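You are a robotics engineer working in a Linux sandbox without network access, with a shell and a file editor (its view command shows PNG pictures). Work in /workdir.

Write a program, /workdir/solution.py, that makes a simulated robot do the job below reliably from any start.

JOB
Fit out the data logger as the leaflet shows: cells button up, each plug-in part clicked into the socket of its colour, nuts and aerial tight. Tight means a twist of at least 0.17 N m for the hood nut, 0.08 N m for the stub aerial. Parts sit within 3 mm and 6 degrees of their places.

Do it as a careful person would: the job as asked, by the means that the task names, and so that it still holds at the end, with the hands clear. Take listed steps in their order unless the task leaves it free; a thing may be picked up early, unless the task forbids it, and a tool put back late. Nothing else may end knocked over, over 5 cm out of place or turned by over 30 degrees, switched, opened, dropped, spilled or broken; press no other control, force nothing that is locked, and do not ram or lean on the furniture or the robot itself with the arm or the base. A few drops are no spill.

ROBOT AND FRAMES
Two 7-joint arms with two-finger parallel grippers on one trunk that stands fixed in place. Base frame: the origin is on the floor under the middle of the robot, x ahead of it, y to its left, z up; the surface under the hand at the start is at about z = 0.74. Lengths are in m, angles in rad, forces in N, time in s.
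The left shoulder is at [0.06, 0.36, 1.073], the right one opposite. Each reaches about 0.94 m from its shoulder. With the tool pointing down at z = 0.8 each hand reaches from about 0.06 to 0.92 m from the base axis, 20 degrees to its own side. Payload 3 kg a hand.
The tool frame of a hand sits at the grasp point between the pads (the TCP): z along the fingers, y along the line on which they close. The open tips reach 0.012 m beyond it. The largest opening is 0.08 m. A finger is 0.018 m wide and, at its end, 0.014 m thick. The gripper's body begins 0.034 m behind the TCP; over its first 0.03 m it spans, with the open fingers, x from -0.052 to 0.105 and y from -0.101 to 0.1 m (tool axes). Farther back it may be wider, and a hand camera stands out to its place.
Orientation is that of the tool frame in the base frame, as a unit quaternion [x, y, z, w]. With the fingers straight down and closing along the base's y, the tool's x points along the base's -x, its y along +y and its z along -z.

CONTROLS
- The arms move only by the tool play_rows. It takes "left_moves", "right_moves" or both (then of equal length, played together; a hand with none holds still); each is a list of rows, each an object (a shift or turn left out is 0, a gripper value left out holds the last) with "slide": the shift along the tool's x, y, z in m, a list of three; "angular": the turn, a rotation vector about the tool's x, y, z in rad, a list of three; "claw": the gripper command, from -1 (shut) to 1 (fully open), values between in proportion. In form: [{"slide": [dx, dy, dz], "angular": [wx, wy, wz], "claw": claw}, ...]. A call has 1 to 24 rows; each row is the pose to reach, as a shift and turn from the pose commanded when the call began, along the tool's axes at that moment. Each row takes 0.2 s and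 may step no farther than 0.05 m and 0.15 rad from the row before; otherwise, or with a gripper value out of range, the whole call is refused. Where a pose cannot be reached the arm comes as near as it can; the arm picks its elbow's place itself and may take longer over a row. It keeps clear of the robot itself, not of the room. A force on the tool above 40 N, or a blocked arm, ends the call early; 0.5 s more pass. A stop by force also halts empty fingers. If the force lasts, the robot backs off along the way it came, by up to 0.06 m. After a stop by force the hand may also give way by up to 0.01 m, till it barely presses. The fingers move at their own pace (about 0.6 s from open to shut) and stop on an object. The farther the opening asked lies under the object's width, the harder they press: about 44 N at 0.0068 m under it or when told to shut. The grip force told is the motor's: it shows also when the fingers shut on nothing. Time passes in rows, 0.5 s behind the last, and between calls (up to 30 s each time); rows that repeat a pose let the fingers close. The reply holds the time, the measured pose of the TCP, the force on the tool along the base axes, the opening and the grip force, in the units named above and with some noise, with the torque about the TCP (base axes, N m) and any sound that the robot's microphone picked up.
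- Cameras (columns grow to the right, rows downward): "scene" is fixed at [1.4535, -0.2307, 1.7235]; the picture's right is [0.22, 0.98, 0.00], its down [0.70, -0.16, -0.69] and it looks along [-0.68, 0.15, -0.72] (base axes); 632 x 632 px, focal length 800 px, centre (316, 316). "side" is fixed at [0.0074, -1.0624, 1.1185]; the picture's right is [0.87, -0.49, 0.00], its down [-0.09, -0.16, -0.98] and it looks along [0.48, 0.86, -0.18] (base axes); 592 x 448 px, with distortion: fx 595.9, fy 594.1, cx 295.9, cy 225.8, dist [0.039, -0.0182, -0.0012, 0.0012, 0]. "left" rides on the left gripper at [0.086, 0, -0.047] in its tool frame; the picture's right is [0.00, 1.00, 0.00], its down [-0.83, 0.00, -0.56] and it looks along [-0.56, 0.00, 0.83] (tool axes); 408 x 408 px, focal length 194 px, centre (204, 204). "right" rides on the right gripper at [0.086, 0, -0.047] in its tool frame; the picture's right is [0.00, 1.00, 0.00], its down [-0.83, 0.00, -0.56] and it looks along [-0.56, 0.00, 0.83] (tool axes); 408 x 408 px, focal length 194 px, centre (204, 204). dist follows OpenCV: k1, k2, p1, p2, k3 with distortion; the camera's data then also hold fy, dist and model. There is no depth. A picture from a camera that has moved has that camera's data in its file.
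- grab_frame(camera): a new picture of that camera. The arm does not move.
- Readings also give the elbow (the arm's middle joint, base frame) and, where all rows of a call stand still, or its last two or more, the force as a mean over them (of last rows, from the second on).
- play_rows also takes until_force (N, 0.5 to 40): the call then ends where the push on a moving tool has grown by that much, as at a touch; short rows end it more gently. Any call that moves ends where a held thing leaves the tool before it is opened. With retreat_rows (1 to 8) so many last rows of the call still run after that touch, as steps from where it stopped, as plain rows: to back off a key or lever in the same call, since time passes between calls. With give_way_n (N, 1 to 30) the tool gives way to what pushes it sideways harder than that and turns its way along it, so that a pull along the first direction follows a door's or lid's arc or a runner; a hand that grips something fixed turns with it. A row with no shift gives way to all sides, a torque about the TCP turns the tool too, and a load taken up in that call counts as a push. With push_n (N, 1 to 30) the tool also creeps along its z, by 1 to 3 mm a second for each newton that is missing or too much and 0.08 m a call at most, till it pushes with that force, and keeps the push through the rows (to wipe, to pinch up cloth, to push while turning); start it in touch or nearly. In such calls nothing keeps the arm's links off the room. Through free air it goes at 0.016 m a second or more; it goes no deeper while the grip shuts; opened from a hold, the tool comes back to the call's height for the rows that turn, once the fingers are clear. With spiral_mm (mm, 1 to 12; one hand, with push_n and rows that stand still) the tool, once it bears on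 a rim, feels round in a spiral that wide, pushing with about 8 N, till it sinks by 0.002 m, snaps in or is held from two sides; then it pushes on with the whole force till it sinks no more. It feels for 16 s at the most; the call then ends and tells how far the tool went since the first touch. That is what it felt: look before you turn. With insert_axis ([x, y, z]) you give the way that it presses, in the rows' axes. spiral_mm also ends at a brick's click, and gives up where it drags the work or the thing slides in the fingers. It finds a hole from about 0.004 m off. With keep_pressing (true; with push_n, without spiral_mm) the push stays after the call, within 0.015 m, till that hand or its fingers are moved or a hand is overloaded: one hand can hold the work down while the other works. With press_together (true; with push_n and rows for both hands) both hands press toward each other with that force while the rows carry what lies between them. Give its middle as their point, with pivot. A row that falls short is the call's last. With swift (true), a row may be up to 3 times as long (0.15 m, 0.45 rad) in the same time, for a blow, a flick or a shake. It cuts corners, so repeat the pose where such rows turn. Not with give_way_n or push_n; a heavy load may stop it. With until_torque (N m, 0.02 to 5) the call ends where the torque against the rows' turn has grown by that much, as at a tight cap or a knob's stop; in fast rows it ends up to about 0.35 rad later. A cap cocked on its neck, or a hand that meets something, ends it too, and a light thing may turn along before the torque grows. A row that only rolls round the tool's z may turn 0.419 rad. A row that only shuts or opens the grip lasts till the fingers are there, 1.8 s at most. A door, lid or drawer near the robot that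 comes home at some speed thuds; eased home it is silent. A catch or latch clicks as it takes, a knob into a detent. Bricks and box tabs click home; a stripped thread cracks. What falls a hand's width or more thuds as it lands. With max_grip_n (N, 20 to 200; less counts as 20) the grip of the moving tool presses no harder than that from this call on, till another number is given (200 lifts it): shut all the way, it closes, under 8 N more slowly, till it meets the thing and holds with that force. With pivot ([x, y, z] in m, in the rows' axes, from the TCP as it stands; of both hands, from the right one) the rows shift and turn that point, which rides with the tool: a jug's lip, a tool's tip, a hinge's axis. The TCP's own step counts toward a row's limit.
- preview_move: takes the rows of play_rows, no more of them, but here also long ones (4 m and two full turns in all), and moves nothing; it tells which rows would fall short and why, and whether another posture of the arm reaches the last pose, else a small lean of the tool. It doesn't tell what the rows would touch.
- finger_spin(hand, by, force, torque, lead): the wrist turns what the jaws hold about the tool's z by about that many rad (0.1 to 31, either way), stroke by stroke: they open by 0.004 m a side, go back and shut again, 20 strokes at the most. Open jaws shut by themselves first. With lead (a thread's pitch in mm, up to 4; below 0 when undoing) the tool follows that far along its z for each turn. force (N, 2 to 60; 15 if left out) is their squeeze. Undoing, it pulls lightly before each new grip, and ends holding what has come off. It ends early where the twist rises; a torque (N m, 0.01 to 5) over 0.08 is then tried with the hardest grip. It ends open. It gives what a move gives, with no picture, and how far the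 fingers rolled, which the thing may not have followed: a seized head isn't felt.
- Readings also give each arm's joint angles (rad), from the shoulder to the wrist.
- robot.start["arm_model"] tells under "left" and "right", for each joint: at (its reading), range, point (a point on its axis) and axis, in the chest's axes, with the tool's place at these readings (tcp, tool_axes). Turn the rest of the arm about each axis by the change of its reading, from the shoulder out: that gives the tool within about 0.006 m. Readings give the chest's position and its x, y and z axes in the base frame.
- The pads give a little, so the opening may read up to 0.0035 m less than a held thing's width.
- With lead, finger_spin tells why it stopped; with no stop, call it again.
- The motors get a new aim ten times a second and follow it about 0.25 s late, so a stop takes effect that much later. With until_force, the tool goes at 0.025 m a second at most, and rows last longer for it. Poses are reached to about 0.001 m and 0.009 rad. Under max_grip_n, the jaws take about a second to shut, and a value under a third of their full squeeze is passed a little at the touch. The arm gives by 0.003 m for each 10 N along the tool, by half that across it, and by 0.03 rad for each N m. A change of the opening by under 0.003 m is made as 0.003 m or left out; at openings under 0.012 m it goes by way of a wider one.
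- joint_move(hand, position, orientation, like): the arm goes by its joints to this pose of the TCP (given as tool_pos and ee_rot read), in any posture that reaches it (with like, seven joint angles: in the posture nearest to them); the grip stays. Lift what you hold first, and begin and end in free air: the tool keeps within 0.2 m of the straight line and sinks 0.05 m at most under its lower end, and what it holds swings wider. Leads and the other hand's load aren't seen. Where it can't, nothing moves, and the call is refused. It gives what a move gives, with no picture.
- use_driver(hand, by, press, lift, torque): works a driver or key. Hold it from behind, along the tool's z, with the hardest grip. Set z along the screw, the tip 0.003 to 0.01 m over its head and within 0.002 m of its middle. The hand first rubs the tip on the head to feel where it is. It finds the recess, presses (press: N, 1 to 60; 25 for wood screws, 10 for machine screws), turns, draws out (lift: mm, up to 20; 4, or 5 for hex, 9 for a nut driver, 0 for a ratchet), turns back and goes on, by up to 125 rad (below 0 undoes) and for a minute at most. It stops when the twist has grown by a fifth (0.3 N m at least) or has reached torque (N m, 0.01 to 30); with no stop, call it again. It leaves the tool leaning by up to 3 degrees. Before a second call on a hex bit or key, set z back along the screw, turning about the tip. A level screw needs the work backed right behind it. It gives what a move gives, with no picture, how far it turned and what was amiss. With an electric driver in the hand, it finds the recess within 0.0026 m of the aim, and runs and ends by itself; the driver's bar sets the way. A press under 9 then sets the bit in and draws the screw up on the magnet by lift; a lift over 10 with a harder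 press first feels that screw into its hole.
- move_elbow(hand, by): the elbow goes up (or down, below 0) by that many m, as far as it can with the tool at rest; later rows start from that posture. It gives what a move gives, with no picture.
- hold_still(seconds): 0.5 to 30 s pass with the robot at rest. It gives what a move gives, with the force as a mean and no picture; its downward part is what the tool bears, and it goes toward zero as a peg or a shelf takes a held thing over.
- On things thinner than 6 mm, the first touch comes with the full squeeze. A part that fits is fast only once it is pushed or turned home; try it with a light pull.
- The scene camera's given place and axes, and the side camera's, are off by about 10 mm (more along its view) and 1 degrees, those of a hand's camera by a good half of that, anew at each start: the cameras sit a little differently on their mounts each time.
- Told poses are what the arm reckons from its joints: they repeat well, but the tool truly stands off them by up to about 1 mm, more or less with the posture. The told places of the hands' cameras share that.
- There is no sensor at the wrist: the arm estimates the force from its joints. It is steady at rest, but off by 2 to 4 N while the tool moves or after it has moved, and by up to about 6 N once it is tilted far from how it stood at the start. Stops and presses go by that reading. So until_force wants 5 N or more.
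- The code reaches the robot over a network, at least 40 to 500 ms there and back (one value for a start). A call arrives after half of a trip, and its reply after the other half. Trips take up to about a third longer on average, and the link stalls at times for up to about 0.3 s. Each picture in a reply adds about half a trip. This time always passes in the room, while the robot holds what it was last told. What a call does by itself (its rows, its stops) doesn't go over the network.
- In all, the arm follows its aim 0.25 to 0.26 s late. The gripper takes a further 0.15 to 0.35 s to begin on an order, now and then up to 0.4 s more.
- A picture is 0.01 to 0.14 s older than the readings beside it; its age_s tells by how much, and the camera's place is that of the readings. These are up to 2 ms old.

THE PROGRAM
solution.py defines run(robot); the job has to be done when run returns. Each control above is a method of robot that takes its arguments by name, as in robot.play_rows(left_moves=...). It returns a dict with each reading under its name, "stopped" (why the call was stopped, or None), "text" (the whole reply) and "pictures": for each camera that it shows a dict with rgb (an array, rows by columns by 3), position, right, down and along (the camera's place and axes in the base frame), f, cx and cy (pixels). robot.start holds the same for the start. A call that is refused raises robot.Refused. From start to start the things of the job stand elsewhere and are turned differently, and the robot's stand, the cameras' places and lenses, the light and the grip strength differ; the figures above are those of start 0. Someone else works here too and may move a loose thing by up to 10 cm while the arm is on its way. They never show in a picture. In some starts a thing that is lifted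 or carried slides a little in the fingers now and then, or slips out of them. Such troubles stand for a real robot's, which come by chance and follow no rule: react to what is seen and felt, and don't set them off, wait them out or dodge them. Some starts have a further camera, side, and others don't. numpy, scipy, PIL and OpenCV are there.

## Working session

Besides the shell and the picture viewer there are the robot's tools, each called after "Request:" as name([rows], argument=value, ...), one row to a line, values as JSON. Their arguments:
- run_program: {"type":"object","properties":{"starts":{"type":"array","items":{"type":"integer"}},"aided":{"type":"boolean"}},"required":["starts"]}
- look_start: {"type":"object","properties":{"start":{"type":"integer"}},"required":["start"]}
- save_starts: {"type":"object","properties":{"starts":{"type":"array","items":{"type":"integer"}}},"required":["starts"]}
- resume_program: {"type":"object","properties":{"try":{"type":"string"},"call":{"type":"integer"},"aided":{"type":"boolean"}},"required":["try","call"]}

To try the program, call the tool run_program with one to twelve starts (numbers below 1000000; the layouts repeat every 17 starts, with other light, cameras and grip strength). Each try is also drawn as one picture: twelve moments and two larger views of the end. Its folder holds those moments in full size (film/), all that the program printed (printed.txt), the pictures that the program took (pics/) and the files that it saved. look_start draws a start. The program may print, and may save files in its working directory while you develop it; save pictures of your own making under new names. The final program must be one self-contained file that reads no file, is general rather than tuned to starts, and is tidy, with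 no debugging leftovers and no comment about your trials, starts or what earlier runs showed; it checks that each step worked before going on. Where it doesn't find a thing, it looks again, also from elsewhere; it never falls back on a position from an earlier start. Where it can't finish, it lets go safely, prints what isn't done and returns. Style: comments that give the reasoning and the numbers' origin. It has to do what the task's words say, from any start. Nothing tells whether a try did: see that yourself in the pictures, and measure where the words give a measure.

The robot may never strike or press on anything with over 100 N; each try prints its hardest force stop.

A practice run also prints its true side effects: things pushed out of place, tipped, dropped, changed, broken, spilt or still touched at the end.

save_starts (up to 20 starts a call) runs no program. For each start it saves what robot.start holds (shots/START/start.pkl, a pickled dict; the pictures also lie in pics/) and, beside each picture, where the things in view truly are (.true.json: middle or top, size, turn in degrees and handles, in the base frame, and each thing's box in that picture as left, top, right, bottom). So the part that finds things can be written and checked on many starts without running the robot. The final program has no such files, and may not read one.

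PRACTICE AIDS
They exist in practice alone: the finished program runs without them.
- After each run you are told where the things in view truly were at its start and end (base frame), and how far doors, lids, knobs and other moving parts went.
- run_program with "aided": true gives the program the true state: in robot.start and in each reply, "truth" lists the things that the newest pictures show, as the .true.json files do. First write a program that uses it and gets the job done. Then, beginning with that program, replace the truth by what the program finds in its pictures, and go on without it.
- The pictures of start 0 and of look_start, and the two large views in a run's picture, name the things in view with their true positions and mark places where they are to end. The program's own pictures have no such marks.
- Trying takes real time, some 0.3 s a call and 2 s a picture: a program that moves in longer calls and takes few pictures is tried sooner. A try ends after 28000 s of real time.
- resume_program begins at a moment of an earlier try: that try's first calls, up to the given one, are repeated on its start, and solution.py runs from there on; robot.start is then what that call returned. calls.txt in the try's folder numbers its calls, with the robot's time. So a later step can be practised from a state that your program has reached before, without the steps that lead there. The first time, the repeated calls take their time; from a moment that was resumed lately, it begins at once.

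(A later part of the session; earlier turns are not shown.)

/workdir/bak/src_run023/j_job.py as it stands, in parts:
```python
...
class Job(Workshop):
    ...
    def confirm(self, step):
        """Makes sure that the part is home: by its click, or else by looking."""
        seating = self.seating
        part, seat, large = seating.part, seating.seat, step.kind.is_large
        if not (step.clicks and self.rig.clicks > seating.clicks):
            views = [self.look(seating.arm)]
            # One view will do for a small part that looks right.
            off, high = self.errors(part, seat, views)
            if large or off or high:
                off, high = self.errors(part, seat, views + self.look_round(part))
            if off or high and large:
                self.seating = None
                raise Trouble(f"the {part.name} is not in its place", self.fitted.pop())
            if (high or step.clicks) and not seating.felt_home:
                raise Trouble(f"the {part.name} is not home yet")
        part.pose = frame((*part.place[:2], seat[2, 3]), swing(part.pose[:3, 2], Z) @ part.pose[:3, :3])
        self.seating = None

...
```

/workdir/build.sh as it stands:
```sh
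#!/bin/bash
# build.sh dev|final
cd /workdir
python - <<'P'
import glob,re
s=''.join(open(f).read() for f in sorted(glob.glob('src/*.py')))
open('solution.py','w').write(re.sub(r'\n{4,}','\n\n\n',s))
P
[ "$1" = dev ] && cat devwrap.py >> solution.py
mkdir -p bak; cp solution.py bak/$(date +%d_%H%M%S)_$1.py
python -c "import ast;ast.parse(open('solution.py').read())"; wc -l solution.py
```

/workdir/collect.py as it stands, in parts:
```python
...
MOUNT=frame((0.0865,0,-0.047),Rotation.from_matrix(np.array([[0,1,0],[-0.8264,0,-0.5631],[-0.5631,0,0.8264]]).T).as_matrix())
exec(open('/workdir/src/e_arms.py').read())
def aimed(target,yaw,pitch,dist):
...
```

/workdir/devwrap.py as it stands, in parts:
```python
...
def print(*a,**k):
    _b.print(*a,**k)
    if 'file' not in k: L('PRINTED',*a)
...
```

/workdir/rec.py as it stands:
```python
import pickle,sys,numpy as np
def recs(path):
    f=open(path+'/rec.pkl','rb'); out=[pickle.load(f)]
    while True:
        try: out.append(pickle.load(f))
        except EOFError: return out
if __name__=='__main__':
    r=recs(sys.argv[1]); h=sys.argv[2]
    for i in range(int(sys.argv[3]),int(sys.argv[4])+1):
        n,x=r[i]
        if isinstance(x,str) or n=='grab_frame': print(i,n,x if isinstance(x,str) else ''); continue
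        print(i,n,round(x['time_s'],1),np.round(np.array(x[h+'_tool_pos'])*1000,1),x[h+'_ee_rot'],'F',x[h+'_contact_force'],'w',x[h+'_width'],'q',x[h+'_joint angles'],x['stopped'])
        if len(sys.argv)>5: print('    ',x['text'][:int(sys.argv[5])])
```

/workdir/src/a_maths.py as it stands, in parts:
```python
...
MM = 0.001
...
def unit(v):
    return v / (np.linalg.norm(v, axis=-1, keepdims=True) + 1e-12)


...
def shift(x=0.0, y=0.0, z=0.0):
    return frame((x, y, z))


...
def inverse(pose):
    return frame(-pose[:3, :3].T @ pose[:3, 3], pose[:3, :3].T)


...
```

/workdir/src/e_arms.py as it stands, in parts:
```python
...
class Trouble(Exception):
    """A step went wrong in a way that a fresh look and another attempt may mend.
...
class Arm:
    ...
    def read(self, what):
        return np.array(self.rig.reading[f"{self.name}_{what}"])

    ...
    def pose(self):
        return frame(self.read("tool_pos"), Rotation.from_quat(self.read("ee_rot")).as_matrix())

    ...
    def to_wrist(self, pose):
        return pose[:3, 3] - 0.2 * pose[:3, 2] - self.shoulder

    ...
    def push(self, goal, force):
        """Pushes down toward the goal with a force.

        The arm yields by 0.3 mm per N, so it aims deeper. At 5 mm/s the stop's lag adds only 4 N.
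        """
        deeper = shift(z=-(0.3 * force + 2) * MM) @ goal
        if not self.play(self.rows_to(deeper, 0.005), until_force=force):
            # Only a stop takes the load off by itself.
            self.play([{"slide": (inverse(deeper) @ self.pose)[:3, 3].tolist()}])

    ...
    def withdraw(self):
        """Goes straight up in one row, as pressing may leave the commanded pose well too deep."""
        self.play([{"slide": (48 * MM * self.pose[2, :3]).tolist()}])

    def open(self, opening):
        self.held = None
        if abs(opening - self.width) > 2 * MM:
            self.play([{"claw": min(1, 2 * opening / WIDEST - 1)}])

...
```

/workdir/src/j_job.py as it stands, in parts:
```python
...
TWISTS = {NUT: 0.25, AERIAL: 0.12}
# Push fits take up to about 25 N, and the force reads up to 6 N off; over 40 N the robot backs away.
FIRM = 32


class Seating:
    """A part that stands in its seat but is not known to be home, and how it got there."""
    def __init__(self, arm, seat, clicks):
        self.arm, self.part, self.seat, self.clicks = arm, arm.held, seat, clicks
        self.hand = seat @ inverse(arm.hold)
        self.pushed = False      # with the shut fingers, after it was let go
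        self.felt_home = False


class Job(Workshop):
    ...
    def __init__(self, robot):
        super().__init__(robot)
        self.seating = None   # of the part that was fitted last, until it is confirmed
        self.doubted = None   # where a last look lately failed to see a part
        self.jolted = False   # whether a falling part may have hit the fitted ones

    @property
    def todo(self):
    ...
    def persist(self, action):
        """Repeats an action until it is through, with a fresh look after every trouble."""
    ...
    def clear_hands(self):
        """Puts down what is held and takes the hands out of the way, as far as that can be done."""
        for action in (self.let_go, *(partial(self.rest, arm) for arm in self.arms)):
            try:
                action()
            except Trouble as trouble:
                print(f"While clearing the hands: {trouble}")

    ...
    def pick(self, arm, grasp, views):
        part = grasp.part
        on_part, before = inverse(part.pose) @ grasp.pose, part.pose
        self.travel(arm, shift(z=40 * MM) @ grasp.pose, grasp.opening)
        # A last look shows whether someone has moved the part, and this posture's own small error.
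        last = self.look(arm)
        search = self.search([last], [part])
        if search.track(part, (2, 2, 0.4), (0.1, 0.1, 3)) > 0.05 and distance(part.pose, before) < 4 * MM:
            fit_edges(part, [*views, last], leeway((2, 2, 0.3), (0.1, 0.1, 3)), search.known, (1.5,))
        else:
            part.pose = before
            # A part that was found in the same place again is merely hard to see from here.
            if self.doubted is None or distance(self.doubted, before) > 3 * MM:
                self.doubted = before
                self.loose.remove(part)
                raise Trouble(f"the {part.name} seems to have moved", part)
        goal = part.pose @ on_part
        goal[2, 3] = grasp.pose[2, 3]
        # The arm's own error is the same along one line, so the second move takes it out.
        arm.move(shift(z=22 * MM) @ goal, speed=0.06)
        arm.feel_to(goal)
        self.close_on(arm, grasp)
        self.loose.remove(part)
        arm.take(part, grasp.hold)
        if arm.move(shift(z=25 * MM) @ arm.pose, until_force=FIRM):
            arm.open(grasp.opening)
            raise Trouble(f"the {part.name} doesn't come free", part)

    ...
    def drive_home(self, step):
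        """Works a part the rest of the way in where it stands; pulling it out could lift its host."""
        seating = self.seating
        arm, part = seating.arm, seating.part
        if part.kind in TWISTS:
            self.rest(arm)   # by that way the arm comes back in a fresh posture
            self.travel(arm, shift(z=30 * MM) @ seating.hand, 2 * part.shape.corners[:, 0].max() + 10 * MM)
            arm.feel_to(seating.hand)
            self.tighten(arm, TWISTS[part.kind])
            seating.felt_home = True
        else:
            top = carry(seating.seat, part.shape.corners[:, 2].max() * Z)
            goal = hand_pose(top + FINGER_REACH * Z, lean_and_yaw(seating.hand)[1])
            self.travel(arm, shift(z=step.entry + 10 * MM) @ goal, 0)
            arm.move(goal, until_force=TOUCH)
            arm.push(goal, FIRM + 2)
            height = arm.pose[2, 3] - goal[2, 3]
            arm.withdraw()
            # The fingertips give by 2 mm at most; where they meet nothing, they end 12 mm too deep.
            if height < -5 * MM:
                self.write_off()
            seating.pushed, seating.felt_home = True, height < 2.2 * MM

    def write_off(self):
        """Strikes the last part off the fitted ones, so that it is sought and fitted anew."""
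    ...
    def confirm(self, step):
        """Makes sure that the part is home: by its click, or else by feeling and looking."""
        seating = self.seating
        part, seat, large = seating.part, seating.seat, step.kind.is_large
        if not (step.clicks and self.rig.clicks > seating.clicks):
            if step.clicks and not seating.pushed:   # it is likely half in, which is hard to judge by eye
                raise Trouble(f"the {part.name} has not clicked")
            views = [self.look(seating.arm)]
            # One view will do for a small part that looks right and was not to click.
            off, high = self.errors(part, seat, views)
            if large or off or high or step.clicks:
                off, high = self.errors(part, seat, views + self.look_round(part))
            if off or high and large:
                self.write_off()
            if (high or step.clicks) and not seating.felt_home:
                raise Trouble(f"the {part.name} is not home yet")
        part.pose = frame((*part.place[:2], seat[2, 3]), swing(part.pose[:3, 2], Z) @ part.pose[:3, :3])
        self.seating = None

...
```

```bash
cd /workdir && grep "TOP\|snap\|Trace\|TROUBLE" $(ls -d runs/026*)/log.txt | cut -c1-220
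```

```text
[1529.1 c919 p0] TOP white plug left R 0.61 12 0 h0 1.2 moved [ 0.3 -0.1 -0.1] F0 [-0.2  1.2  2.5] F [-11.3   1.7  27.5]  clicks 0
[1538.7 c925 p0] TOP white plug left R 0.61 14 0.15 h0 1.1 moved [ 0.1 -0.1 -0.4] F0 [-1.3  1.   2.7] F [-8.1  1.4 29.5]  clicks 0
[1548.4 c931 p0] TOP white plug left R 0.61 14 0.25 h0 1.0 moved [-0.3 -0.1 -0.2] F0 [-0.2 -0.2  2.1] F [-2.5  0.1 27.6]  clicks 0
[1558.2 c937 p0] TOP white plug left R 0.61 14 0.35 h0 1.2 moved [-0.7  0.1 -0.5] F0 [-0.8 -0.1  2.2] F [-0.7  0.1 26.6]  clicks 0
[1568.0 c943 p0] TOP radio module left R 0.66 12 0 h0 1.7 moved [ 0.3  0.8 -0.3] F0 [-1.4 -1.   2.9] F [-9.8  1.1 25.2]  clicks 0
[1578.3 c949 p0] TOP radio module left R 0.66 14 0.15 h0 1.4 moved [-0.3 -0.3 -0.3] F0 [-0.5  0.4  2.5] F [-7.1  1.4 27.7]  clicks 0
[1588.0 c955 p0] TOP radio module left R 0.66 14 0.25 h0 1.1 moved [-0.5 -0.2 -0.1] F0 [0.2 1.  2.1] F [-3.   1.6 26.3]  clicks 0
[1597.6 c961 p0] TOP radio module left R 0.66 14 0.35 h0 1.1 moved [-0.3 -0.2 -0.1] F0 [ 0.4 -0.2  2.8] F [ 2.6  1.2 25.2]  clicks 0
[1616.5 c971 p0] TOP white plug right R 0.74 12 0 h0 0.9 moved [ 1.1  0.2 -0.7] F0 [-2.1 -0.3  5.5] F [-7.9 -0.2 25.3]  clicks 0
[1625.9 c977 p0] TOP white plug right R 0.74 14 0.15 h0 0.5 moved [ 0.  -0.1 -0.2] F0 [-2.2  0.2  6.1] F [-6.1  0.4 27. ]  clicks 0
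[1635.2 c983 p0] TOP white plug right R 0.74 14 0.25 h0 0.5 moved [-0.3  0.1 -0.2] F0 [-3.3 -0.8  5.6] F [-5.1 -1.4 26.8]  clicks 0
[1644.6 c989 p0] TOP white plug right R 0.74 14 0.35 h0 0.6 moved [-0.5  0.2 -0.3] F0 [-4.3 -1.1  6.7] F [-3.2 -1.2 27.7]  clicks 0
[1654.9 c995 p0] TOP radio module right R 0.68 12 0 h0 0.6 moved [ 0.1  0.  -0.1] F0 [-1.2 -1.   0.3] F [-10.3  -2.8  22.8]  clicks 0
[1664.9 c1001 p0] TOP radio module right R 0.68 14 0.15 h0 0.8 moved [ 0.   0.  -0.1] F0 [-3.5 -1.8  5. ] F [-9.3 -1.6 29.5]  clicks 0
[1674.5 c1007 p0] TOP radio module right R 0.68 14 0.25 h0 0.9 moved [ 0.   0.  -0.1] F0 [-1.5 -0.7  2.6] F [-3.7 -1.1 25.5]  clicks 0
[1684.1 c1013 p0] TOP radio module right R 0.68 14 0.35 h0 0.6 moved [-0.2  0.1 -0.1] F0 [-2.  -1.   6.6] F [-2.8 -1.1 28.5]  clicks 0
[1695.3 c1020 p0]    call play_rows {'until_force': 34} -> None ['heard: snap'] [621.5  68.8 807.7] F [-2.8, -8.1, 18.4] w 0.0
[1695.3 c1020 p0] TOP fuse right R 0.71 15 0.2 h0 6.1 moved [-1.9 -1.6 -4.9] F0 [-2.  -2.1  0.3] F [-7.2 -4.7 18.4]  clicks 1
[1707.4 c1028 p0] TOP fuse right R 0.71 15 0.4 h0 1.3 moved [-0.8 -0.8 -0.9] F0 [-3.9  0.1  6.5] F [-2.1 -1.6 28. ]  clicks 1
```

```bash
cd /workdir && cp bak/src_run023/j_job.py src/j_job.py && grep -n "^TONGUE\|TONGUE =\|^TOUCH\|TOUCH =\|FIRM" src/*.py && python - <<'EOF'
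def edit(p,pairs):
    s=open(p).read()
    for a,b in pairs:
        assert s.count(a)==1,a
        s=s.replace(a,b)
    open(p,'w').write(s)
edit('src/e_arms.py',[('''        """Pushes down toward the goal with a force.

        The arm yields by 0.3 mm per N, so it aims deeper. At 5 mm/s the stop's lag adds only 4 N.
        """
        deeper = shift(z=-(0.3 * force + 2) * MM) @ goal
''','''        """Pushes straight down toward the goal with about that force.

        Stretched out, the arm yields by 0.5 mm per N, so it aims deeper. It yields at its joints and
        would thus push outward too, which cocks a part; aiming inward by a quarter as much cancels that.
        At 5 mm/s the stop's lag adds only 3 N.
        """
        way = -Z - 0.25 * unit(self.to_wrist(goal) * (1, 1, 0))
        deeper = shift(*(0.5 * MM * force * way)) @ goal
''')])
edit('src/j_job.py',[
('''# Push fits take up to about 25 N, and the force reads up to 6 N off; over 40 N the robot backs away.
FIRM = 32
''','''# Push fits take up to about 25 N. This comes on top of a touch, and over 40 N the robot backs away.
FIRM = 28
'''),
('''        self.felt_home = False
''','''        self.pushes = 0   # with the shut fingers, since it was let go
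        self.felt_home = False
'''),
('''@ arm.pose, until_force=FIRM):''','''@ arm.pose, until_force=FIRM + 4):'''),
('''            arm.push(goal, FIRM + 2)
            seating.felt_home = arm.pose[2, 3] < goal[2, 3] + 2.2 * MM
            arm.withdraw()
''','''            # If a straight push fails, the part is cocked; later ones drag its top to either side.
            arm.push(goal @ shift(x=(0, 3, -3)[seating.pushes % 3] * MM), FIRM + 2)
            height = arm.pose[2, 3] - goal[2, 3]
            arm.withdraw()
            # A seated part is felt up to 2 mm off. Much lower there is none; a whole entry higher it is not in.
            if not -5 * MM < height < step.entry - 0.5 * MM:
                self.write_off()
            seating.pushes, seating.felt_home = seating.pushes + 1, height < 2.2 * MM

    def write_off(self):
        """Strikes the last part off the fitted ones, so that it is sought and fitted anew."""
        part, self.seating = self.fitted.pop(), None
        raise Trouble(f"the {part.name} is not in its place", part)
'''),
('''        """Makes sure that the part is home: by its click, or else by looking."""
''','''        """Makes sure that the part is home: a plug-in part by its click or by feel, others by looking."""
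'''),
('''        if not (step.clicks and self.rig.clicks > seating.clicks):
            views''','''        if step.clicks:
            # Sight would mislead here, as a socket looks much like the part of its colour.
            high = self.rig.clicks == seating.clicks
        else:
            views'''),
('''                self.seating = None
                raise Trouble(f"the {part.name} is not in its place", self.fitted.pop())
            if (high or step.clicks) and not seating.felt_home:
                raise Trouble(f"the {part.name} is not home yet")
''','''                self.write_off()
        if high and not seating.felt_home:
            raise Trouble(f"the {part.name} is not home yet")
'''),
])
EOF
python chk.py; awk 'length>110{print FILENAME": "FNR": "length}' src/*.py; sed -n '/def drive_home/,/def recheck/p' src/j_job.py; sed -n 1,25p src/a_maths.py
```

```text
src/c_kit.py:123:TONGUE = 8.4
src/e_arms.py:29:TOUCH = 8          # N; the force reading wanders by up to 6 N
src/j_job.py:8:FIRM = 32
src/j_job.py:193:        if arm.move(shift(z=25 * MM) @ arm.pose, until_force=FIRM):
src/j_job.py:312:                arm.push(shift(*aside) @ goal, 15 if step.kind is BOARD else FIRM)
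src/j_job.py:351:            arm.push(goal, FIRM + 2)
undefined set()
attrs? set()
once []
long 1
src/j_job.py: 356: 112
    def drive_home(self, step):
        """Works a part the rest of the way in where it stands; pulling it out could lift its host."""
        seating = self.seating
        arm, part = seating.arm, seating.part
        if part.kind in TWISTS:
            self.rest(arm)   # by that way the arm comes back in a fresh posture
            self.travel(arm, shift(z=30 * MM) @ seating.hand, 2 * part.shape.corners[:, 0].max() + 10 * MM)
            arm.feel_to(seating.hand)
            self.tighten(arm, TWISTS[part.kind])
            seating.felt_home = True
        else:
            top = carry(seating.seat, part.shape.corners[:, 2].max() * Z)
            goal = hand_pose(top + FINGER_REACH * Z, lean_and_yaw(seating.hand)[1])
            self.travel(arm, shift(z=step.entry + 10 * MM) @ goal, 0)
            arm.move(goal, until_force=TOUCH)
            # If a straight push fails, the part is cocked; later ones drag its top to either side.
            arm.push(goal @ shift(x=(0, 3, -3)[seating.pushes % 3] * MM), FIRM + 2)
            height = arm.pose[2, 3] - goal[2, 3]
            arm.withdraw()
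            # A seated part is felt up to 2 mm off. Much lower there is none; a whole entry higher it is not in.
            if not -5 * MM < height < step.entry - 0.5 * MM:
                self.write_off()
            seating.pushes, seating.felt_home = seating.pushes + 1, height < 2.2 * MM

    def write_off(self):
        """Strikes the last part off the fitted ones, so that it is sought and fitted anew."""
        part, self.seating = self.fitted.pop(), None
        raise Trouble(f"the {part.name} is not in its place", part)

    def errors(self, part, seat, views):
        """Whether a part is off its seat, and whether it stands too high."""
        part.pose = seat
        quality = self.search(views, [part]).track(part, (1, 1, 5), 1 if part.kind.is_large else (2, 2, 1))
        *aside, above = part.place - seat[:3, 3]
        tilted = angle_between(part.pose[:3, 2], seat[:3, 2]) > 5 * DEG
        return quality < presence(part.kind) or np.hypot(*aside) > 3 * MM or tilted, above > 2.5 * MM

    def confirm(self, step):
        """Makes sure that the part is home: a plug-in part by its click or by feel, others by looking."""
        seating = self.seating
        part, seat, large = seating.part, seating.seat, step.kind.is_large
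        if step.clicks:
            # Sight would mislead here, as a socket looks much like the part of its colour.
            high = self.rig.clicks == seating.clicks
        else:
            views = [self.look(seating.arm)]
            # One view will do for a small part that looks right.
            off, high = self.errors(part, seat, views)
            if large or off or high:
                off, high = self.errors(part, seat, views + self.look_round(part))
            if off or high and large:
                self.write_off()
        if high and not seating.felt_home:
            raise Trouble(f"the {part.name} is not home yet")
        part.pose = frame((*part.place[:2], seat[2, 3]), swing(part.pose[:3, 2], Z) @ part.pose[:3, :3])
        self.seating = None

    def recheck(self):
"""Fits out the data logger as its leaflet shows.

All that the robot knows of the table comes from its two hand cameras, which it first calibrates on
the logger's base. Every part has a small model of coloured solids that is matched to the pictures,
and the same models keep the hands clear of everything else.

Each step takes a close look at its part and picks it up. A part that doesn't stand upright is passed
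from one hand to the other to right it, and one that is hemmed in is first moved to a free place. The
part is measured in the fingers, felt into its seat, and pushed or turned home. A click, the twist or
another look confirms the step. After any trouble the robot puts down what it holds and looks again.

Poses are 4 x 4 matrices in the base frame, in metres.
"""

import itertools
from contextlib import suppress
from functools import cached_property, lru_cache, partial

import cv2
import numpy as np
from scipy.spatial.transform import Rotation

MM = 0.001
DEG = np.pi / 180
X, Y, Z = np.eye(3)
```

```bash
cd /workdir && python - <<'EOF'
p='src/j_job.py'; s=open(p).read()
a=s[s.index("            # A seated part is felt up to 2 mm off."):s.index("    def write_off")]
s=s.replace(a,'''            # The top of a seated part is felt up to 2 mm off.
            seating.pushes, seating.felt_home = seating.pushes + 1, height < 2.2 * MM
            # Only a part that is not there, or that stays on the rim, can be fetched anew.
            if height < -5 * MM or seating.pushes >= 3 and height > step.entry - 0.5 * MM:
                self.write_off()

''')
open(p,'w').write(s)
EOF
python chk.py; cat > hook.py <<'EOF'
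# the moment after the fuse was let go, half in
arm=j.arms[1]; part=j.fitted[-1]
hand=shift(z=-0.048)@arm.pose
arm.held,arm.hold=part,inverse(hand)@part.pose
j.seating=Seating(arm,part.pose,j.rig.clicks); arm.held=None
try: j.confirm(part.step)
except Trouble as e: print('first:',e)
j.persist(j.advance)
print('todo',[s.name for s in j.todo],'clicks',j.rig.clicks)
# sideways pushes on the seated part, then a seat where nothing stands
for pushes,up in((1,0),(2,0),(0,0.018)):
    arm.held=part; s=j.seating=Seating(arm,shift(z=up)@part.pose,j.rig.clicks); arm.held=None; s.pushes=pushes
    try: j.drive_home(part.step); print(pushes,up,'felt home',s.felt_home)
    except Trouble as e: print(pushes,up,e)
j.clear_hands()
EOF
./build.sh dev
```

```text
undefined set()
attrs? set()
once []
long 0
2453 solution.py
```

Request:
resume_program(try="022_start112", call=910, aided=true)

```text
start 112: the program ran to its end; ended at 1561 s after 30 calls; force stops 0; side effects: none; picture: runs/027_start112/film.png
truly, at the start (base frame, m): lithium cell middle [0.801, -0.049, 0.775], turned -1.0 degrees; lithium cell middle [0.736, -0.069, 0.775], turned -79.0 degrees; lithium cell middle [0.874, -0.165, 0.765], turned -134.0 degrees; lithium cell middle [0.844, -0.312, 0.753], turned -8.0 degrees; desiccant canister middle [0.773, -0.245, 0.768], turned 86.0 degrees; circuit board middle [0.807, 0.09, 0.768], turned -90.0 degrees; logger hood middle [0.685, 0.322, 0.797], turned 175.0 degrees; terminal plug middle [0.518, -0.279, 0.746], turned 45.0 degrees; terminal plug middle [0.54, -0.165, 0.756], turned -91.0 degrees; terminal plug middle [0.64, -0.12, 0.763], turned -90.0 degrees; terminal plug middle [0.615, -0.117, 0.756], turned -81.0 degrees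; blade fuse middle [0.558, -0.088, 0.756], turned 0.0 degrees; memory module middle [0.611, -0.281, 0.746], turned -72.0 degrees; radio module middle [0.681, -0.119, 0.756], turned -35.0 degrees; hood nut middle [0.714, -0.265, 0.76], turned 167.0 degrees; hood nut middle [0.732, -0.181, 0.76], turned 30.0 degrees
truly, at the end (base frame, m): lithium cell middle [0.698, 0.09, 0.784], turned 159.0 degrees; lithium cell middle [0.697, 0.131, 0.784], turned -139.0 degrees; lithium cell middle [0.697, 0.051, 0.784], turned 42.0 degrees; lithium cell middle [0.697, 0.17, 0.784], turned -150.0 degrees; desiccant canister middle [0.697, 0.011, 0.776], turned 107.0 degrees; circuit board middle [0.629, 0.091, 0.776], turned -90.0 degrees; logger hood middle [0.685, 0.322, 0.797], turned 175.0 degrees; terminal plug middle [0.624, 0.163, 0.786], turned 89.0 degrees; terminal plug middle [0.623, 0.14, 0.786], turned 90.0 degrees; terminal plug middle [0.623, 0.117, 0.786], turned -90.0 degrees; terminal plug middle [0.623, 0.094, 0.786], turned 89.0 degrees; blade fuse middle [0.623, 0.072, 0.784], turned 90.0 degrees; memory module middle [0.623, 0.048, 0.79], turned 90.0 degrees; radio module middle [0.623, 0.021, 0.792], turned 90.0 degrees; hood nut middle [0.714, -0.265, 0.76], turned 167.0 degrees; hood nut middle [0.732, -0.181, 0.76], turned 30.0 degrees
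first: the fuse is not home yet
todo ['hood', 'nut 1', 'nut 2', 'aerial'] clicks 1
1 0 felt home True
2 0 felt home True
0 0.018 the fuse is not in its place
```

```bash
cd /workdir && cut -c1-70,190-330 $(ls -d runs/027*)/log.txt; python rec.py $(ls -d runs/027*) right 1 32 | cut -c1-110
```

```text
[1511.5 c911 p0] TROUBLE in confirm : the fuse is not home yet
[1511.5 c911 p0] PRINTED first: the fuse is not home yet
[1511.5 c911 p0] STEP fuse cpu 1
[1518.0 c916 p0]    call play_rows {'until_force': 8} -> stopped in ro as far along as the tool got [] [621.2  71.1 812.4] F [-0.2, -2.2, 1.7] w 0.0
[1523.3 c917 p0]    call play_rows {'until_force': 30} -> None ['heard
[1524.2 c918 p0]   push: before [-0.4 -0.1  5.9] after [-0.4 -2.7  0.6
[1525.0 c919 p0]   FITTED fuse
[1525.0 c919 p0] PRINTED todo ['hood', 'nut 1', 'nut 2', 'aerial'] cli
[1535.0 c925 p0]   push: before [-0.2  3.1  0.5] after [-0.4  3.1  0.4
[1536.0 c926 p0] PRINTED 1 0 felt home True
[1545.6 c932 p0]   push: before [ 0.  -2.7  0.4] after [-0.2 -2.4  0.3
[1546.7 c933 p0] PRINTED 2 0 felt home True
[1553.8 c937 p0]   push: before [-0.2 -0.4 -0.6] after [ -2.3  -2.  -1
[1555.4 c938 p0] TROUBLE in drive_home : the fuse is not in its place
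[1555.4 c938 p0] PRINTED 0 0.018 the fuse is not in its place
[1561.0 c940 p0] END cpu 2
1 hold_still 1511.5 [623.2  75.6 847.9] [-0.704, 0.71, -0.016, -0.02] F [0.4, -2.7, -0.9] w 0.0211 q [0.646, 0
2 play_rows 1512.7 [623.2  75.4 848.7] [-0.704, 0.71, -0.016, -0.02] F [0.4, -2.8, -1.5] w 0.0211 q [0.646, 0.
3 play_rows 1514.3 [623.2  75.4 848.7] [-0.704, 0.71, -0.016, -0.02] F [0.2, -2.8, -1.5] w 0.0 q [0.646, 0.785
4 joint_move 1515.3 [621.7  71.1 831.8] [-0.704, 0.71, -0.001, 0.0] F [0.0, -1.7, 0.8] w 0.0 q [0.618, 0.785, 
5 play_rows 1516.4 [621.3  71.4 825. ] [-0.704, 0.71, -0.001, 0.0] F [0.5, -1.9, 0.7] w 0.0 q [0.62, 0.798, 0.
6 play_rows 1518.0 [621.2  71.1 812.4] [-0.704, 0.71, -0.001, -0.001] F [-0.2, -2.2, 1.7] w 0.0 q [0.618, 0.82
7 play_rows 1523.3 [621.6  68.2 806.9] [-0.704, 0.71, 0.001, 0.003] F [-5.3, -11.0, 27.6] w 0.0 q [0.611, 0.82
8 play_rows 1524.2 [621.2  68.5 807.1] [-0.705, 0.71, 0.002, -0.001] F [-0.2, -1.5, 1.8] w 0.0 q [0.607, 0.827
9 play_rows 1525.0 [622.5  68.  854.7] [-0.704, 0.71, 0.003, -0.001] F [-0.9, -0.7, -1.7] w 0.0 q [0.6, 0.742,
10 play_rows 1526.2 [622.5  68.1 856.4] [-0.704, 0.71, 0.003, -0.001] F [-1.3, -1.0, -1.7] w 0.0 q [0.6, 0.742
11 joint_move 1527.2 [622.1  70.7 833.1] [-0.704, 0.71, -0.001, 0.0] F [-0.8, -1.4, -1.0] w 0.0 q [0.639, 0.78
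12 play_rows 1528.2 [621.4  71.4 825.9] [-0.704, 0.71, -0.001, 0.0] F [-0.9, -1.3, 0.9] w 0.0 q [0.639, 0.796,
13 play_rows 1529.8 [621.4  71.3 807. ] [-0.704, 0.71, 0.002, -0.001] F [-1.7, -1.9, 3.8] w 0.0 q [0.634, 0.83
14 play_rows 1534.1 [621.   71.1 806.7] [-0.705, 0.709, 0.001, 0.009] F [-1.5, 0.5, 27.3] w 0.0 q [0.63, 0.824
15 play_rows 1535.0 [621.2  71.3 806.9] [-0.705, 0.71, 0.001, 0.001] F [-0.5, -1.8, 3.9] w 0.0 q [0.632, 0.829
16 play_rows 1536.0 [621.   71.2 853.6] [-0.705, 0.71, 0.001, 0.001] F [0.9, -1.4, 0.3] w 0.0 q [0.627, 0.745,
17 play_rows 1537.1 [620.8  71.5 854.8] [-0.705, 0.71, 0.001, 0.001] F [0.9, -1.3, 0.2] w 0.0 q [0.627, 0.744,
18 joint_move 1538.0 [621.2  71.4 834.1] [-0.705, 0.71, 0.001, 0.001] F [0.7, -1.2, 2.0] w 0.0 q [0.625, 0.78,
19 play_rows 1539.1 [622.   70.6 824.5] [-0.705, 0.71, 0.001, 0.001] F [0.5, -1.1, 2.3] w 0.0 q [0.625, 0.798,
20 play_rows 1540.6 [621.7  71.5 806.9] [-0.702, 0.713, -0.001, -0.003] F [-0.4, -0.5, 2.0] w 0.0 q [0.628, 0.
21 play_rows 1544.7 [621.5  71.8 806.6] [-0.705, 0.709, -0.006, 0.006] F [-3.3, -7.2, 28.7] w 0.0 q [0.63, 0.8
22 play_rows 1545.6 [621.5  71.8 806.8] [-0.706, 0.708, -0.003, 0.001] F [-1.1, -0.5, 4.4] w 0.0 q [0.627, 0.8
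23 play_rows 1546.7 [621.1  71.5 854.6] [-0.706, 0.708, -0.003, 0.002] F [0.9, -2.9, 0.2] w 0.0 q [0.621, 0.74
24 joint_move 1547.6 [621.5  71.6 843.2] [-0.703, 0.711, 0.0, 0.0] F [1.6, -1.8, 1.7] w 0.0 q [0.618, 0.766, 0
25 play_rows 1549.0 [621.4  70.8 823.9] [-0.707, 0.708, -0.001, -0.001] F [-0.3, -2.0, 0.4] w 0.0 q [0.634, 0.
26 play_rows 1552.9 [619.3  69.2 809.6] [-0.703, 0.711, -0.001, -0.001] F [-1.2, -1.1, 0.0] w 0.0 q [0.637, 0.
27 play_rows 1553.8 [619.3  69.2 809.8] [-0.703, 0.711, -0.001, -0.001] F [-0.8, -1.1, 0.0] w 0.0 q [0.637, 0.
28 play_rows 1555.4 [619.4  69.  857.6] [-0.703, 0.711, -0.001, -0.001] F [-0.2, -1.5, -0.9] w 0.0 q [0.632, 0
29 play_rows 1557.8 [619.2  69.1 858.1] [-0.703, 0.711, -0.001, -0.001] F [-0.4, -1.7, -1.2] w 0.0799 q [0.632
30 joint_move 1561.0 [ 339.9 -469.9 1000.4] [0.003, 1.0, -0.001, 0.001] F [0.4, -1.1, -0.5] w 0.0799 q [-0.368Traceback (most recent call last):
  File "/workdir/rec.py", line 10, in <module>
    n,x=r[i]
        ~^^^
IndexError: list index out of range
```

```bash
cd /workdir && mv hook.py bak/hook_fuse.py && mv resume.pkl bak/resume_fuse.pkl
cat drops.json
```

```text
{}
```

Request:
run_program(starts=[108,112,125,126,127,128,129,130], aided=true)

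```text
start 108: the program ran to its end; ended at 2506 s after 1056 calls; force stops 0; side effects: none; picture: runs/028_start108/film.png
truly, at the start (base frame, m): lithium cell middle [0.838, -0.153, 0.775], turned -40.0 degrees; lithium cell middle [0.815, -0.23, 0.775], turned -90.0 degrees; lithium cell middle [0.889, -0.272, 0.765], turned -61.0 degrees; lithium cell middle [0.778, -0.384, 0.765], turned -12.0 degrees; desiccant canister middle [0.778, -0.229, 0.768], turned 5.0 degrees; circuit board middle [0.807, -0.01, 0.768], turned -90.0 degrees; logger hood middle [0.695, 0.255, 0.797], turned 0.0 degrees; terminal plug middle [0.651, -0.351, 0.756], turned -55.0 degrees; terminal plug middle [0.536, -0.229, 0.756], turned 46.0 degrees; terminal plug middle [0.635, -0.177, 0.756], turned -141.0 degrees; terminal plug middle [0.54, -0.196, 0.756], turned 158.0 degrees; blade fuse middle [0.518, -0.276, 0.751], turned -107.0 degrees; memory module middle [0.452, -0.403, 0.746], turned -125.0 degrees; radio module middle [0.732, -0.2, 0.756], turned 96.0 degrees; hood nut middle [0.688, -0.202, 0.76], turned -36.0 degrees; hood nut middle [0.7, -0.324, 0.76], turned 101.0 degrees
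truly, at the end (base frame, m): lithium cell middle [0.696, -0.01, 0.784], turned 164.0 degrees; lithium cell middle [0.696, 0.069, 0.784], turned -61.0 degrees; lithium cell middle [0.695, -0.051, 0.784], turned -55.0 degrees; lithium cell middle [0.695, 0.03, 0.784], turned 24.0 degrees; desiccant canister middle [0.695, -0.09, 0.776], turned 20.0 degrees; circuit board middle [0.628, -0.01, 0.776], turned -90.0 degrees; logger hood middle [0.66, -0.01, 0.805], turned -90.0 degrees; terminal plug middle [0.622, 0.063, 0.786], turned 90.0 degrees; terminal plug middle [0.622, 0.04, 0.786], turned 90.0 degrees; terminal plug middle [0.622, 0.016, 0.786], turned 90.0 degrees; terminal plug middle [0.622, -0.006, 0.786], turned 89.0 degrees; blade fuse middle [0.622, -0.029, 0.784], turned 89.0 degrees; memory module middle [0.622, -0.052, 0.789], turned 90.0 degrees; radio module middle [0.621, -0.08, 0.792], turned 89.0 degrees; hood nut middle [0.659, -0.121, 0.834], turned -73.0 degrees; hood nut middle [0.66, 0.101, 0.834], turned 111.0 degrees
cell 3: the cell has left the fingers
cell 4: the cell has left the fingers

start 112: the program ran to its end; ended at 2108 s after 1047 calls; force stops 0; side effects: none; picture: runs/028_start112/film.png
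truly, at the start (base frame, m): lithium cell middle [0.801, -0.049, 0.775], turned -1.0 degrees; lithium cell middle [0.736, -0.069, 0.775], turned -79.0 degrees; lithium cell middle [0.874, -0.165, 0.765], turned -134.0 degrees; lithium cell middle [0.844, -0.312, 0.753], turned -8.0 degrees; desiccant canister middle [0.773, -0.245, 0.768], turned 86.0 degrees; circuit board middle [0.807, 0.09, 0.768], turned -90.0 degrees; logger hood middle [0.685, 0.322, 0.797], turned 175.0 degrees; terminal plug middle [0.518, -0.279, 0.746], turned 45.0 degrees; terminal plug middle [0.54, -0.165, 0.756], turned -91.0 degrees; terminal plug middle [0.64, -0.12, 0.763], turned -90.0 degrees; terminal plug middle [0.615, -0.117, 0.756], turned -81.0 degrees; blade fuse middle [0.558, -0.088, 0.756], turned 0.0 degrees; memory module middle [0.611, -0.281, 0.746], turned -72.0 degrees; radio module middle [0.681, -0.119, 0.756], turned -35.0 degrees; hood nut middle [0.714, -0.265, 0.76], turned 167.0 degrees; hood nut middle [0.732, -0.181, 0.76], turned 30.0 degrees
truly, at the end (base frame, m): lithium cell middle [0.696, 0.09, 0.784], turned 179.0 degrees; lithium cell middle [0.696, 0.13, 0.784], turned -137.0 degrees; lithium cell middle [0.696, 0.05, 0.784], turned 43.0 degrees; lithium cell middle [0.696, 0.17, 0.784], turned 44.0 degrees; desiccant canister middle [0.696, 0.009, 0.776], turned 113.0 degrees; circuit board middle [0.628, 0.089, 0.776], turned -90.0 degrees; logger hood middle [0.659, 0.09, 0.805], turned 90.0 degrees; terminal plug middle [0.621, 0.161, 0.786], turned 90.0 degrees; terminal plug middle [0.621, 0.138, 0.786], turned 90.0 degrees; terminal plug middle [0.621, 0.114, 0.786], turned -89.0 degrees; terminal plug middle [0.622, 0.092, 0.786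], turned 90.0 degrees; blade fuse middle [0.622, 0.07, 0.785], turned 90.0 degrees; memory module middle [0.622, 0.047, 0.79], turned 90.0 degrees; radio module middle [0.622, 0.019, 0.791], turned 90.0 degrees; hood nut middle [0.66, -0.022, 0.834], turned -159.0 degrees; hood nut middle [0.66, 0.2, 0.834], turned -2.0 degrees
cell 1: the cell is not in its place

start 125: the program ran to its end; ended at 1741 s after 910 calls; force stops 0; side effects: none; picture: runs/028_start125/film.png
truly, at the start (base frame, m): lithium cell middle [0.838, -0.153, 0.775], turned -40.0 degrees; lithium cell middle [0.815, -0.23, 0.775], turned -90.0 degrees; lithium cell middle [0.889, -0.272, 0.765], turned -61.0 degrees; lithium cell middle [0.778, -0.384, 0.765], turned -12.0 degrees; desiccant canister middle [0.778, -0.229, 0.768], turned 5.0 degrees; circuit board middle [0.807, -0.01, 0.768], turned -90.0 degrees; logger hood middle [0.695, 0.255, 0.797], turned 0.0 degrees; terminal plug middle [0.651, -0.351, 0.756], turned -55.0 degrees; terminal plug middle [0.536, -0.229, 0.756], turned 46.0 degrees; terminal plug middle [0.635, -0.177, 0.756], turned -141.0 degrees; terminal plug middle [0.54, -0.196, 0.756], turned 158.0 degrees; blade fuse middle [0.518, -0.276, 0.751], turned -107.0 degrees; memory module middle [0.452, -0.403, 0.746], turned -125.0 degrees; radio module middle [0.732, -0.2, 0.756], turned 96.0 degrees; hood nut middle [0.688, -0.202, 0.76], turned -36.0 degrees; hood nut middle [0.7, -0.324, 0.76], turned 101.0 degrees
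truly, at the end (base frame, m): lithium cell middle [0.695, -0.009, 0.784], turned 132.0 degrees; lithium cell middle [0.696, 0.029, 0.784], turned -62.0 degrees; lithium cell middle [0.696, -0.05, 0.784], turned 129.0 degrees; lithium cell middle [0.696, 0.07, 0.784], turned 62.0 degrees; desiccant canister middle [0.696, -0.091, 0.776], turned 32.0 degrees; circuit board middle [0.627, -0.009, 0.776], turned -90.0 degrees; logger hood middle [0.66, -0.009, 0.805], turned -90.0 degrees; terminal plug middle [0.621, 0.063, 0.786], turned 90.0 degrees; terminal plug middle [0.621, 0.04, 0.786], turned 90.0 degrees; terminal plug middle [0.621, 0.017, 0.786], turned 90.0 degrees; terminal plug middle [0.621, -0.006, 0.786], turned 90.0 degrees; blade fuse middle [0.621, -0.028, 0.784], turned 90.0 degrees; memory module middle [0.621, -0.052, 0.789], turned 90.0 degrees; radio module middle [0.621, -0.08, 0.791], turned 90.0 degrees; hood nut middle [0.659, -0.121, 0.834], turned -84.0 degrees; hood nut middle [0.66, 0.101, 0.834], turned 120.0 degrees

start 126: the program ran to its end; ended at 2103 s after 998 calls; force stops 0; side effects: none; picture: runs/028_start126/film.png
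truly, at the start (base frame, m): lithium cell middle [0.775, -0.21, 0.775], turned 92.0 degrees; lithium cell middle [0.766, -0.261, 0.775], turned -76.0 degrees; lithium cell middle [0.755, -0.321, 0.775], turned -6.0 degrees; lithium cell middle [0.67, -0.458, 0.753], turned 3.0 degrees; desiccant canister middle [0.723, -0.453, 0.75], turned -178.0 degrees; circuit board middle [0.757, -0.06, 0.768], turned -90.0 degrees; logger hood middle [0.645, 0.205, 0.797], turned 0.0 degrees; terminal plug middle [0.554, -0.381, 0.756], turned -67.0 degrees; terminal plug middle [0.524, -0.239, 0.756], turned 12.0 degrees; terminal plug middle [0.552, -0.272, 0.756], turned 167.0 degrees; terminal plug middle [0.571, -0.309, 0.756], turned 158.0 degrees; blade fuse middle [0.589, -0.229, 0.756], turned -82.0 degrees; memory module middle [0.461, -0.426, 0.746], turned 136.0 degrees; radio module middle [0.653, -0.352, 0.756], turned -78.0 degrees; hood nut middle [0.707, -0.264, 0.76], turned -143.0 degrees; hood nut middle [0.663, -0.259, 0.76], turned 159.0 degrees
truly, at the end (base frame, m): lithium cell middle [0.645, 0.02, 0.784], turned 148.0 degrees; lithium cell middle [0.645, -0.02, 0.784], turned -52.0 degrees; lithium cell middle [0.646, -0.059, 0.784], turned 28.0 degrees; lithium cell middle [0.645, -0.099, 0.784], turned 15.0 degrees; desiccant canister middle [0.646, -0.139, 0.776], turned -180.0 degrees; circuit board middle [0.577, -0.059, 0.776], turned -90.0 degrees; logger hood middle [0.609, -0.059, 0.805], turned -90.0 degrees; terminal plug middle [0.571, 0.013, 0.786], turned 90.0 degrees; terminal plug middle [0.571, -0.01, 0.786], turned 90.0 degrees; terminal plug middle [0.571, -0.033, 0.786], turned 90.0 degrees; terminal plug middle [0.571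, -0.055, 0.786], turned 90.0 degrees; blade fuse middle [0.571, -0.078, 0.784], turned 90.0 degrees; memory module middle [0.571, -0.101, 0.79], turned 90.0 degrees; radio module middle [0.571, -0.129, 0.791], turned 90.0 degrees; hood nut middle [0.609, -0.171, 0.834], turned 123.0 degrees; hood nut middle [0.609, 0.051, 0.834], turned 126.0 degrees
nut 1: the nut has left the fingers

start 127: the program ran to its end; ended at 1641 s after 814 calls; force stops 0; side effects: none; picture: runs/028_start127/film.png
truly, at the start (base frame, m): lithium cell middle [0.793, -0.181, 0.775], turned -109.0 degrees; lithium cell middle [0.765, -0.23, 0.775], turned -90.0 degrees; lithium cell middle [0.82, -0.262, 0.765], turned -32.0 degrees; lithium cell middle [0.808, -0.406, 0.753], turned -173.0 degrees; desiccant canister middle [0.633, -0.325, 0.768], turned 120.0 degrees; circuit board middle [0.757, -0.01, 0.768], turned -90.0 degrees; logger hood middle [0.645, 0.255, 0.797], turned 0.0 degrees; terminal plug middle [0.442, -0.308, 0.746], turned 21.0 degrees; terminal plug middle [0.388, -0.201, 0.746], turned 150.0 degrees; terminal plug middle [0.59, -0.22, 0.763], turned -90.0 degrees; terminal plug middle [0.5, -0.293, 0.756], turned 19.0 degrees; blade fuse middle [0.547, -0.177, 0.756], turned 47.0 degrees; memory module middle [0.615, -0.421, 0.746], turned -10.0 degrees; radio module middle [0.648, -0.207, 0.756], turned 7.0 degrees; hood nut middle [0.644, -0.244, 0.76], turned 45.0 degrees; hood nut middle [0.705, -0.24, 0.76], turned -90.0 degrees
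truly, at the end (base frame, m): lithium cell middle [0.645, 0.029, 0.784], turned -79.0 degrees; lithium cell middle [0.645, 0.069, 0.784], turned -28.0 degrees; lithium cell middle [0.645, -0.011, 0.784], turned -45.0 degrees; lithium cell middle [0.645, -0.049, 0.784], turned -75.0 degrees; desiccant canister middle [0.645, -0.09, 0.776], turned 156.0 degrees; circuit board middle [0.577, -0.011, 0.776], turned -90.0 degrees; logger hood middle [0.61, -0.01, 0.805], turned -90.0 degrees; terminal plug middle [0.571, 0.062, 0.786], turned 90.0 degrees; terminal plug middle [0.571, 0.038, 0.786], turned 90.0 degrees; terminal plug middle [0.571, 0.014, 0.786], turned -90.0 degrees; terminal plug middle [0.571, -0.008, 0.786], turned 90.0 degrees; blade fuse middle [0.571, -0.03, 0.784], turned 89.0 degrees; memory module middle [0.571, -0.054, 0.789], turned 90.0 degrees; radio module middle [0.571, -0.082, 0.791], turned 90.0 degrees; hood nut middle [0.609, -0.121, 0.834], turned 6.0 degrees; hood nut middle [0.609, 0.101, 0.834], turned -95.0 degrees

start 128: the program ran to its end; ended at 1759 s after 854 calls; force stops 0; side effects: none; picture: runs/028_start128/film.png
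truly, at the start (base frame, m): lithium cell middle [0.765, -0.125, 0.775], turned -90.0 degrees; lithium cell middle [0.765, -0.18, 0.775], turned -90.0 degrees; lithium cell middle [0.82, -0.237, 0.765], turned -91.0 degrees; lithium cell middle [0.777, -0.316, 0.775], turned 152.0 degrees; desiccant canister middle [0.727, -0.344, 0.75], turned 176.0 degrees; circuit board middle [0.757, 0.04, 0.768], turned -90.0 degrees; logger hood middle [0.639, 0.365, 0.797], turned -179.0 degrees; terminal plug middle [0.604, -0.385, 0.746], turned -100.0 degrees; terminal plug middle [0.567, -0.135, 0.756], turned 26.0 degrees; terminal plug middle [0.5, -0.147, 0.756], turned -132.0 degrees; terminal plug middle [0.408, -0.218, 0.746], turned 19.0 degrees; blade fuse middle [0.489, -0.218, 0.756], turned 89.0 degrees; memory module middle [0.511, -0.341, 0.749], turned 156.0 degrees; radio module middle [0.669, -0.148, 0.756], turned 67.0 degrees; hood nut middle [0.667, -0.211, 0.76], turned -96.0 degrees; hood nut middle [0.737, -0.229, 0.76], turned -71.0 degrees
truly, at the end (base frame, m): lithium cell middle [0.646, 0.119, 0.784], turned -35.0 degrees; lithium cell middle [0.645, 0.079, 0.784], turned -62.0 degrees; lithium cell middle [0.645, -0.001, 0.784], turned -56.0 degrees; lithium cell middle [0.645, 0.039, 0.784], turned -166.0 degrees; desiccant canister middle [0.645, -0.04, 0.776], turned 54.0 degrees; circuit board middle [0.577, 0.039, 0.776], turned -90.0 degrees; logger hood middle [0.61, 0.04, 0.805], turned 90.0 degrees; terminal plug middle [0.571, 0.111, 0.786], turned 90.0 degrees; terminal plug middle [0.571, 0.088, 0.786], turned 90.0 degrees; terminal plug middle [0.571, 0.065, 0.786], turned 89.0 degrees; terminal plug middle [0.571, 0.042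, 0.786], turned 90.0 degrees; blade fuse middle [0.571, 0.02, 0.784], turned 90.0 degrees; memory module middle [0.571, -0.003, 0.789], turned -90.0 degrees; radio module middle [0.571, -0.03, 0.791], turned 90.0 degrees; hood nut middle [0.609, -0.071, 0.834], turned -92.0 degrees; hood nut middle [0.609, 0.151, 0.834], turned -55.0 degrees
desiccant canister: the desiccant canister seems to have moved

start 129: the program ran to its end; ended at 2184 s after 1173 calls; force stops 0; side effects: none; picture: runs/028_start129/film.png
truly, at the start (base frame, m): lithium cell middle [0.801, -0.049, 0.775], turned -1.0 degrees; lithium cell middle [0.736, -0.069, 0.775], turned -79.0 degrees; lithium cell middle [0.874, -0.165, 0.765], turned -134.0 degrees; lithium cell middle [0.844, -0.312, 0.753], turned -8.0 degrees; desiccant canister middle [0.773, -0.245, 0.768], turned 86.0 degrees; circuit board middle [0.807, 0.09, 0.768], turned -90.0 degrees; logger hood middle [0.685, 0.322, 0.797], turned 175.0 degrees; terminal plug middle [0.518, -0.279, 0.746], turned 45.0 degrees; terminal plug middle [0.54, -0.165, 0.756], turned -91.0 degrees; terminal plug middle [0.64, -0.12, 0.763], turned -90.0 degrees; terminal plug middle [0.615, -0.117, 0.756], turned -81.0 degrees; blade fuse middle [0.558, -0.088, 0.756], turned 0.0 degrees; memory module middle [0.611, -0.281, 0.746], turned -72.0 degrees; radio module middle [0.681, -0.119, 0.756], turned -35.0 degrees; hood nut middle [0.714, -0.265, 0.76], turned 167.0 degrees; hood nut middle [0.732, -0.181, 0.76], turned 30.0 degrees
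truly, at the end (base frame, m): lithium cell middle [0.695, 0.09, 0.784], turned 174.0 degrees; lithium cell middle [0.696, 0.13, 0.784], turned -125.0 degrees; lithium cell middle [0.695, 0.05, 0.784], turned 55.0 degrees; lithium cell middle [0.695, 0.17, 0.784], turned 147.0 degrees; desiccant canister middle [0.696, 0.01, 0.776], turned 114.0 degrees; circuit board middle [0.628, 0.089, 0.776], turned -90.0 degrees; logger hood middle [0.659, 0.091, 0.805], turned 90.0 degrees; terminal plug middle [0.622, 0.162, 0.786], turned 90.0 degrees; terminal plug middle [0.622, 0.139, 0.786], turned -91.0 degrees; terminal plug middle [0.622, 0.115, 0.786], turned 89.0 degrees; terminal plug middle [0.622, 0.093, 0.786], turned 90.0 degrees; blade fuse middle [0.622, 0.07, 0.784], turned 90.0 degrees; memory module middle [0.622, 0.047, 0.79], turned 90.0 degrees; radio module middle [0.622, 0.019, 0.792], turned 90.0 degrees; hood nut middle [0.659, 0.201, 0.834], turned 140.0 degrees; hood nut middle [0.659, -0.021, 0.834], turned 44.0 degrees
cell 1: the cell has left the fingers
yellow plug: the yellow plug has left the fingers

start 130: the program ran to its end; ended at 2145 s after 1154 calls; force stops 0; side effects: none; picture: runs/028_start130/film.png
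truly, at the start (base frame, m): lithium cell middle [0.761, -0.039, 0.775], turned 65.0 degrees; lithium cell middle [0.765, -0.13, 0.775], turned -90.0 degrees; lithium cell middle [0.846, -0.175, 0.765], turned -135.0 degrees; lithium cell middle [0.802, -0.284, 0.765], turned 70.0 degrees; desiccant canister middle [0.719, -0.144, 0.768], turned -74.0 degrees; circuit board middle [0.757, 0.09, 0.768], turned -90.0 degrees; logger hood middle [0.674, 0.389, 0.797], turned -3.0 degrees; terminal plug middle [0.401, -0.222, 0.746], turned 64.0 degrees; terminal plug middle [0.561, -0.137, 0.756], turned -173.0 degrees; terminal plug middle [0.544, -0.096, 0.756], turned -103.0 degrees; terminal plug middle [0.507, -0.11, 0.756], turned -173.0 degrees; blade fuse middle [0.51, -0.076, 0.756], turned 70.0 degrees; memory module middle [0.567, -0.266, 0.756], turned -64.0 degrees; radio module middle [0.628, -0.277, 0.753], turned -115.0 degrees; hood nut middle [0.705, -0.085, 0.76], turned -90.0 degrees; hood nut middle [0.667, -0.098, 0.76], turned 80.0 degrees
truly, at the end (base frame, m): lithium cell middle [0.647, 0.129, 0.784], turned 79.0 degrees; lithium cell middle [0.646, 0.05, 0.784], turned -135.0 degrees; lithium cell middle [0.646, 0.09, 0.784], turned 76.0 degrees; lithium cell middle [0.647, 0.169, 0.784], turned 137.0 degrees; desiccant canister middle [0.646, 0.009, 0.776], turned -58.0 degrees; circuit board middle [0.578, 0.089, 0.776], turned -90.0 degrees; logger hood middle [0.611, 0.09, 0.805], turned -90.0 degrees; terminal plug middle [0.572, 0.162, 0.786], turned 90.0 degrees; terminal plug middle [0.572, 0.139, 0.786], turned 90.0 degrees; terminal plug middle [0.572, 0.115, 0.786], turned 90.0 degrees; terminal plug middle [0.572, 0.092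, 0.786], turned 90.0 degrees; blade fuse middle [0.572, 0.07, 0.784], turned 90.0 degrees; memory module middle [0.572, 0.047, 0.79], turned 90.0 degrees; radio module middle [0.572, 0.02, 0.791], turned -90.0 degrees; hood nut middle [0.611, 0.201, 0.834], turned 51.0 degrees; hood nut middle [0.61, -0.021, 0.834], turned -1.0 degrees
cell 1: the cell has left the fingers
radio module: the radio module has left the fingers
hood: the hood is not in its place
```

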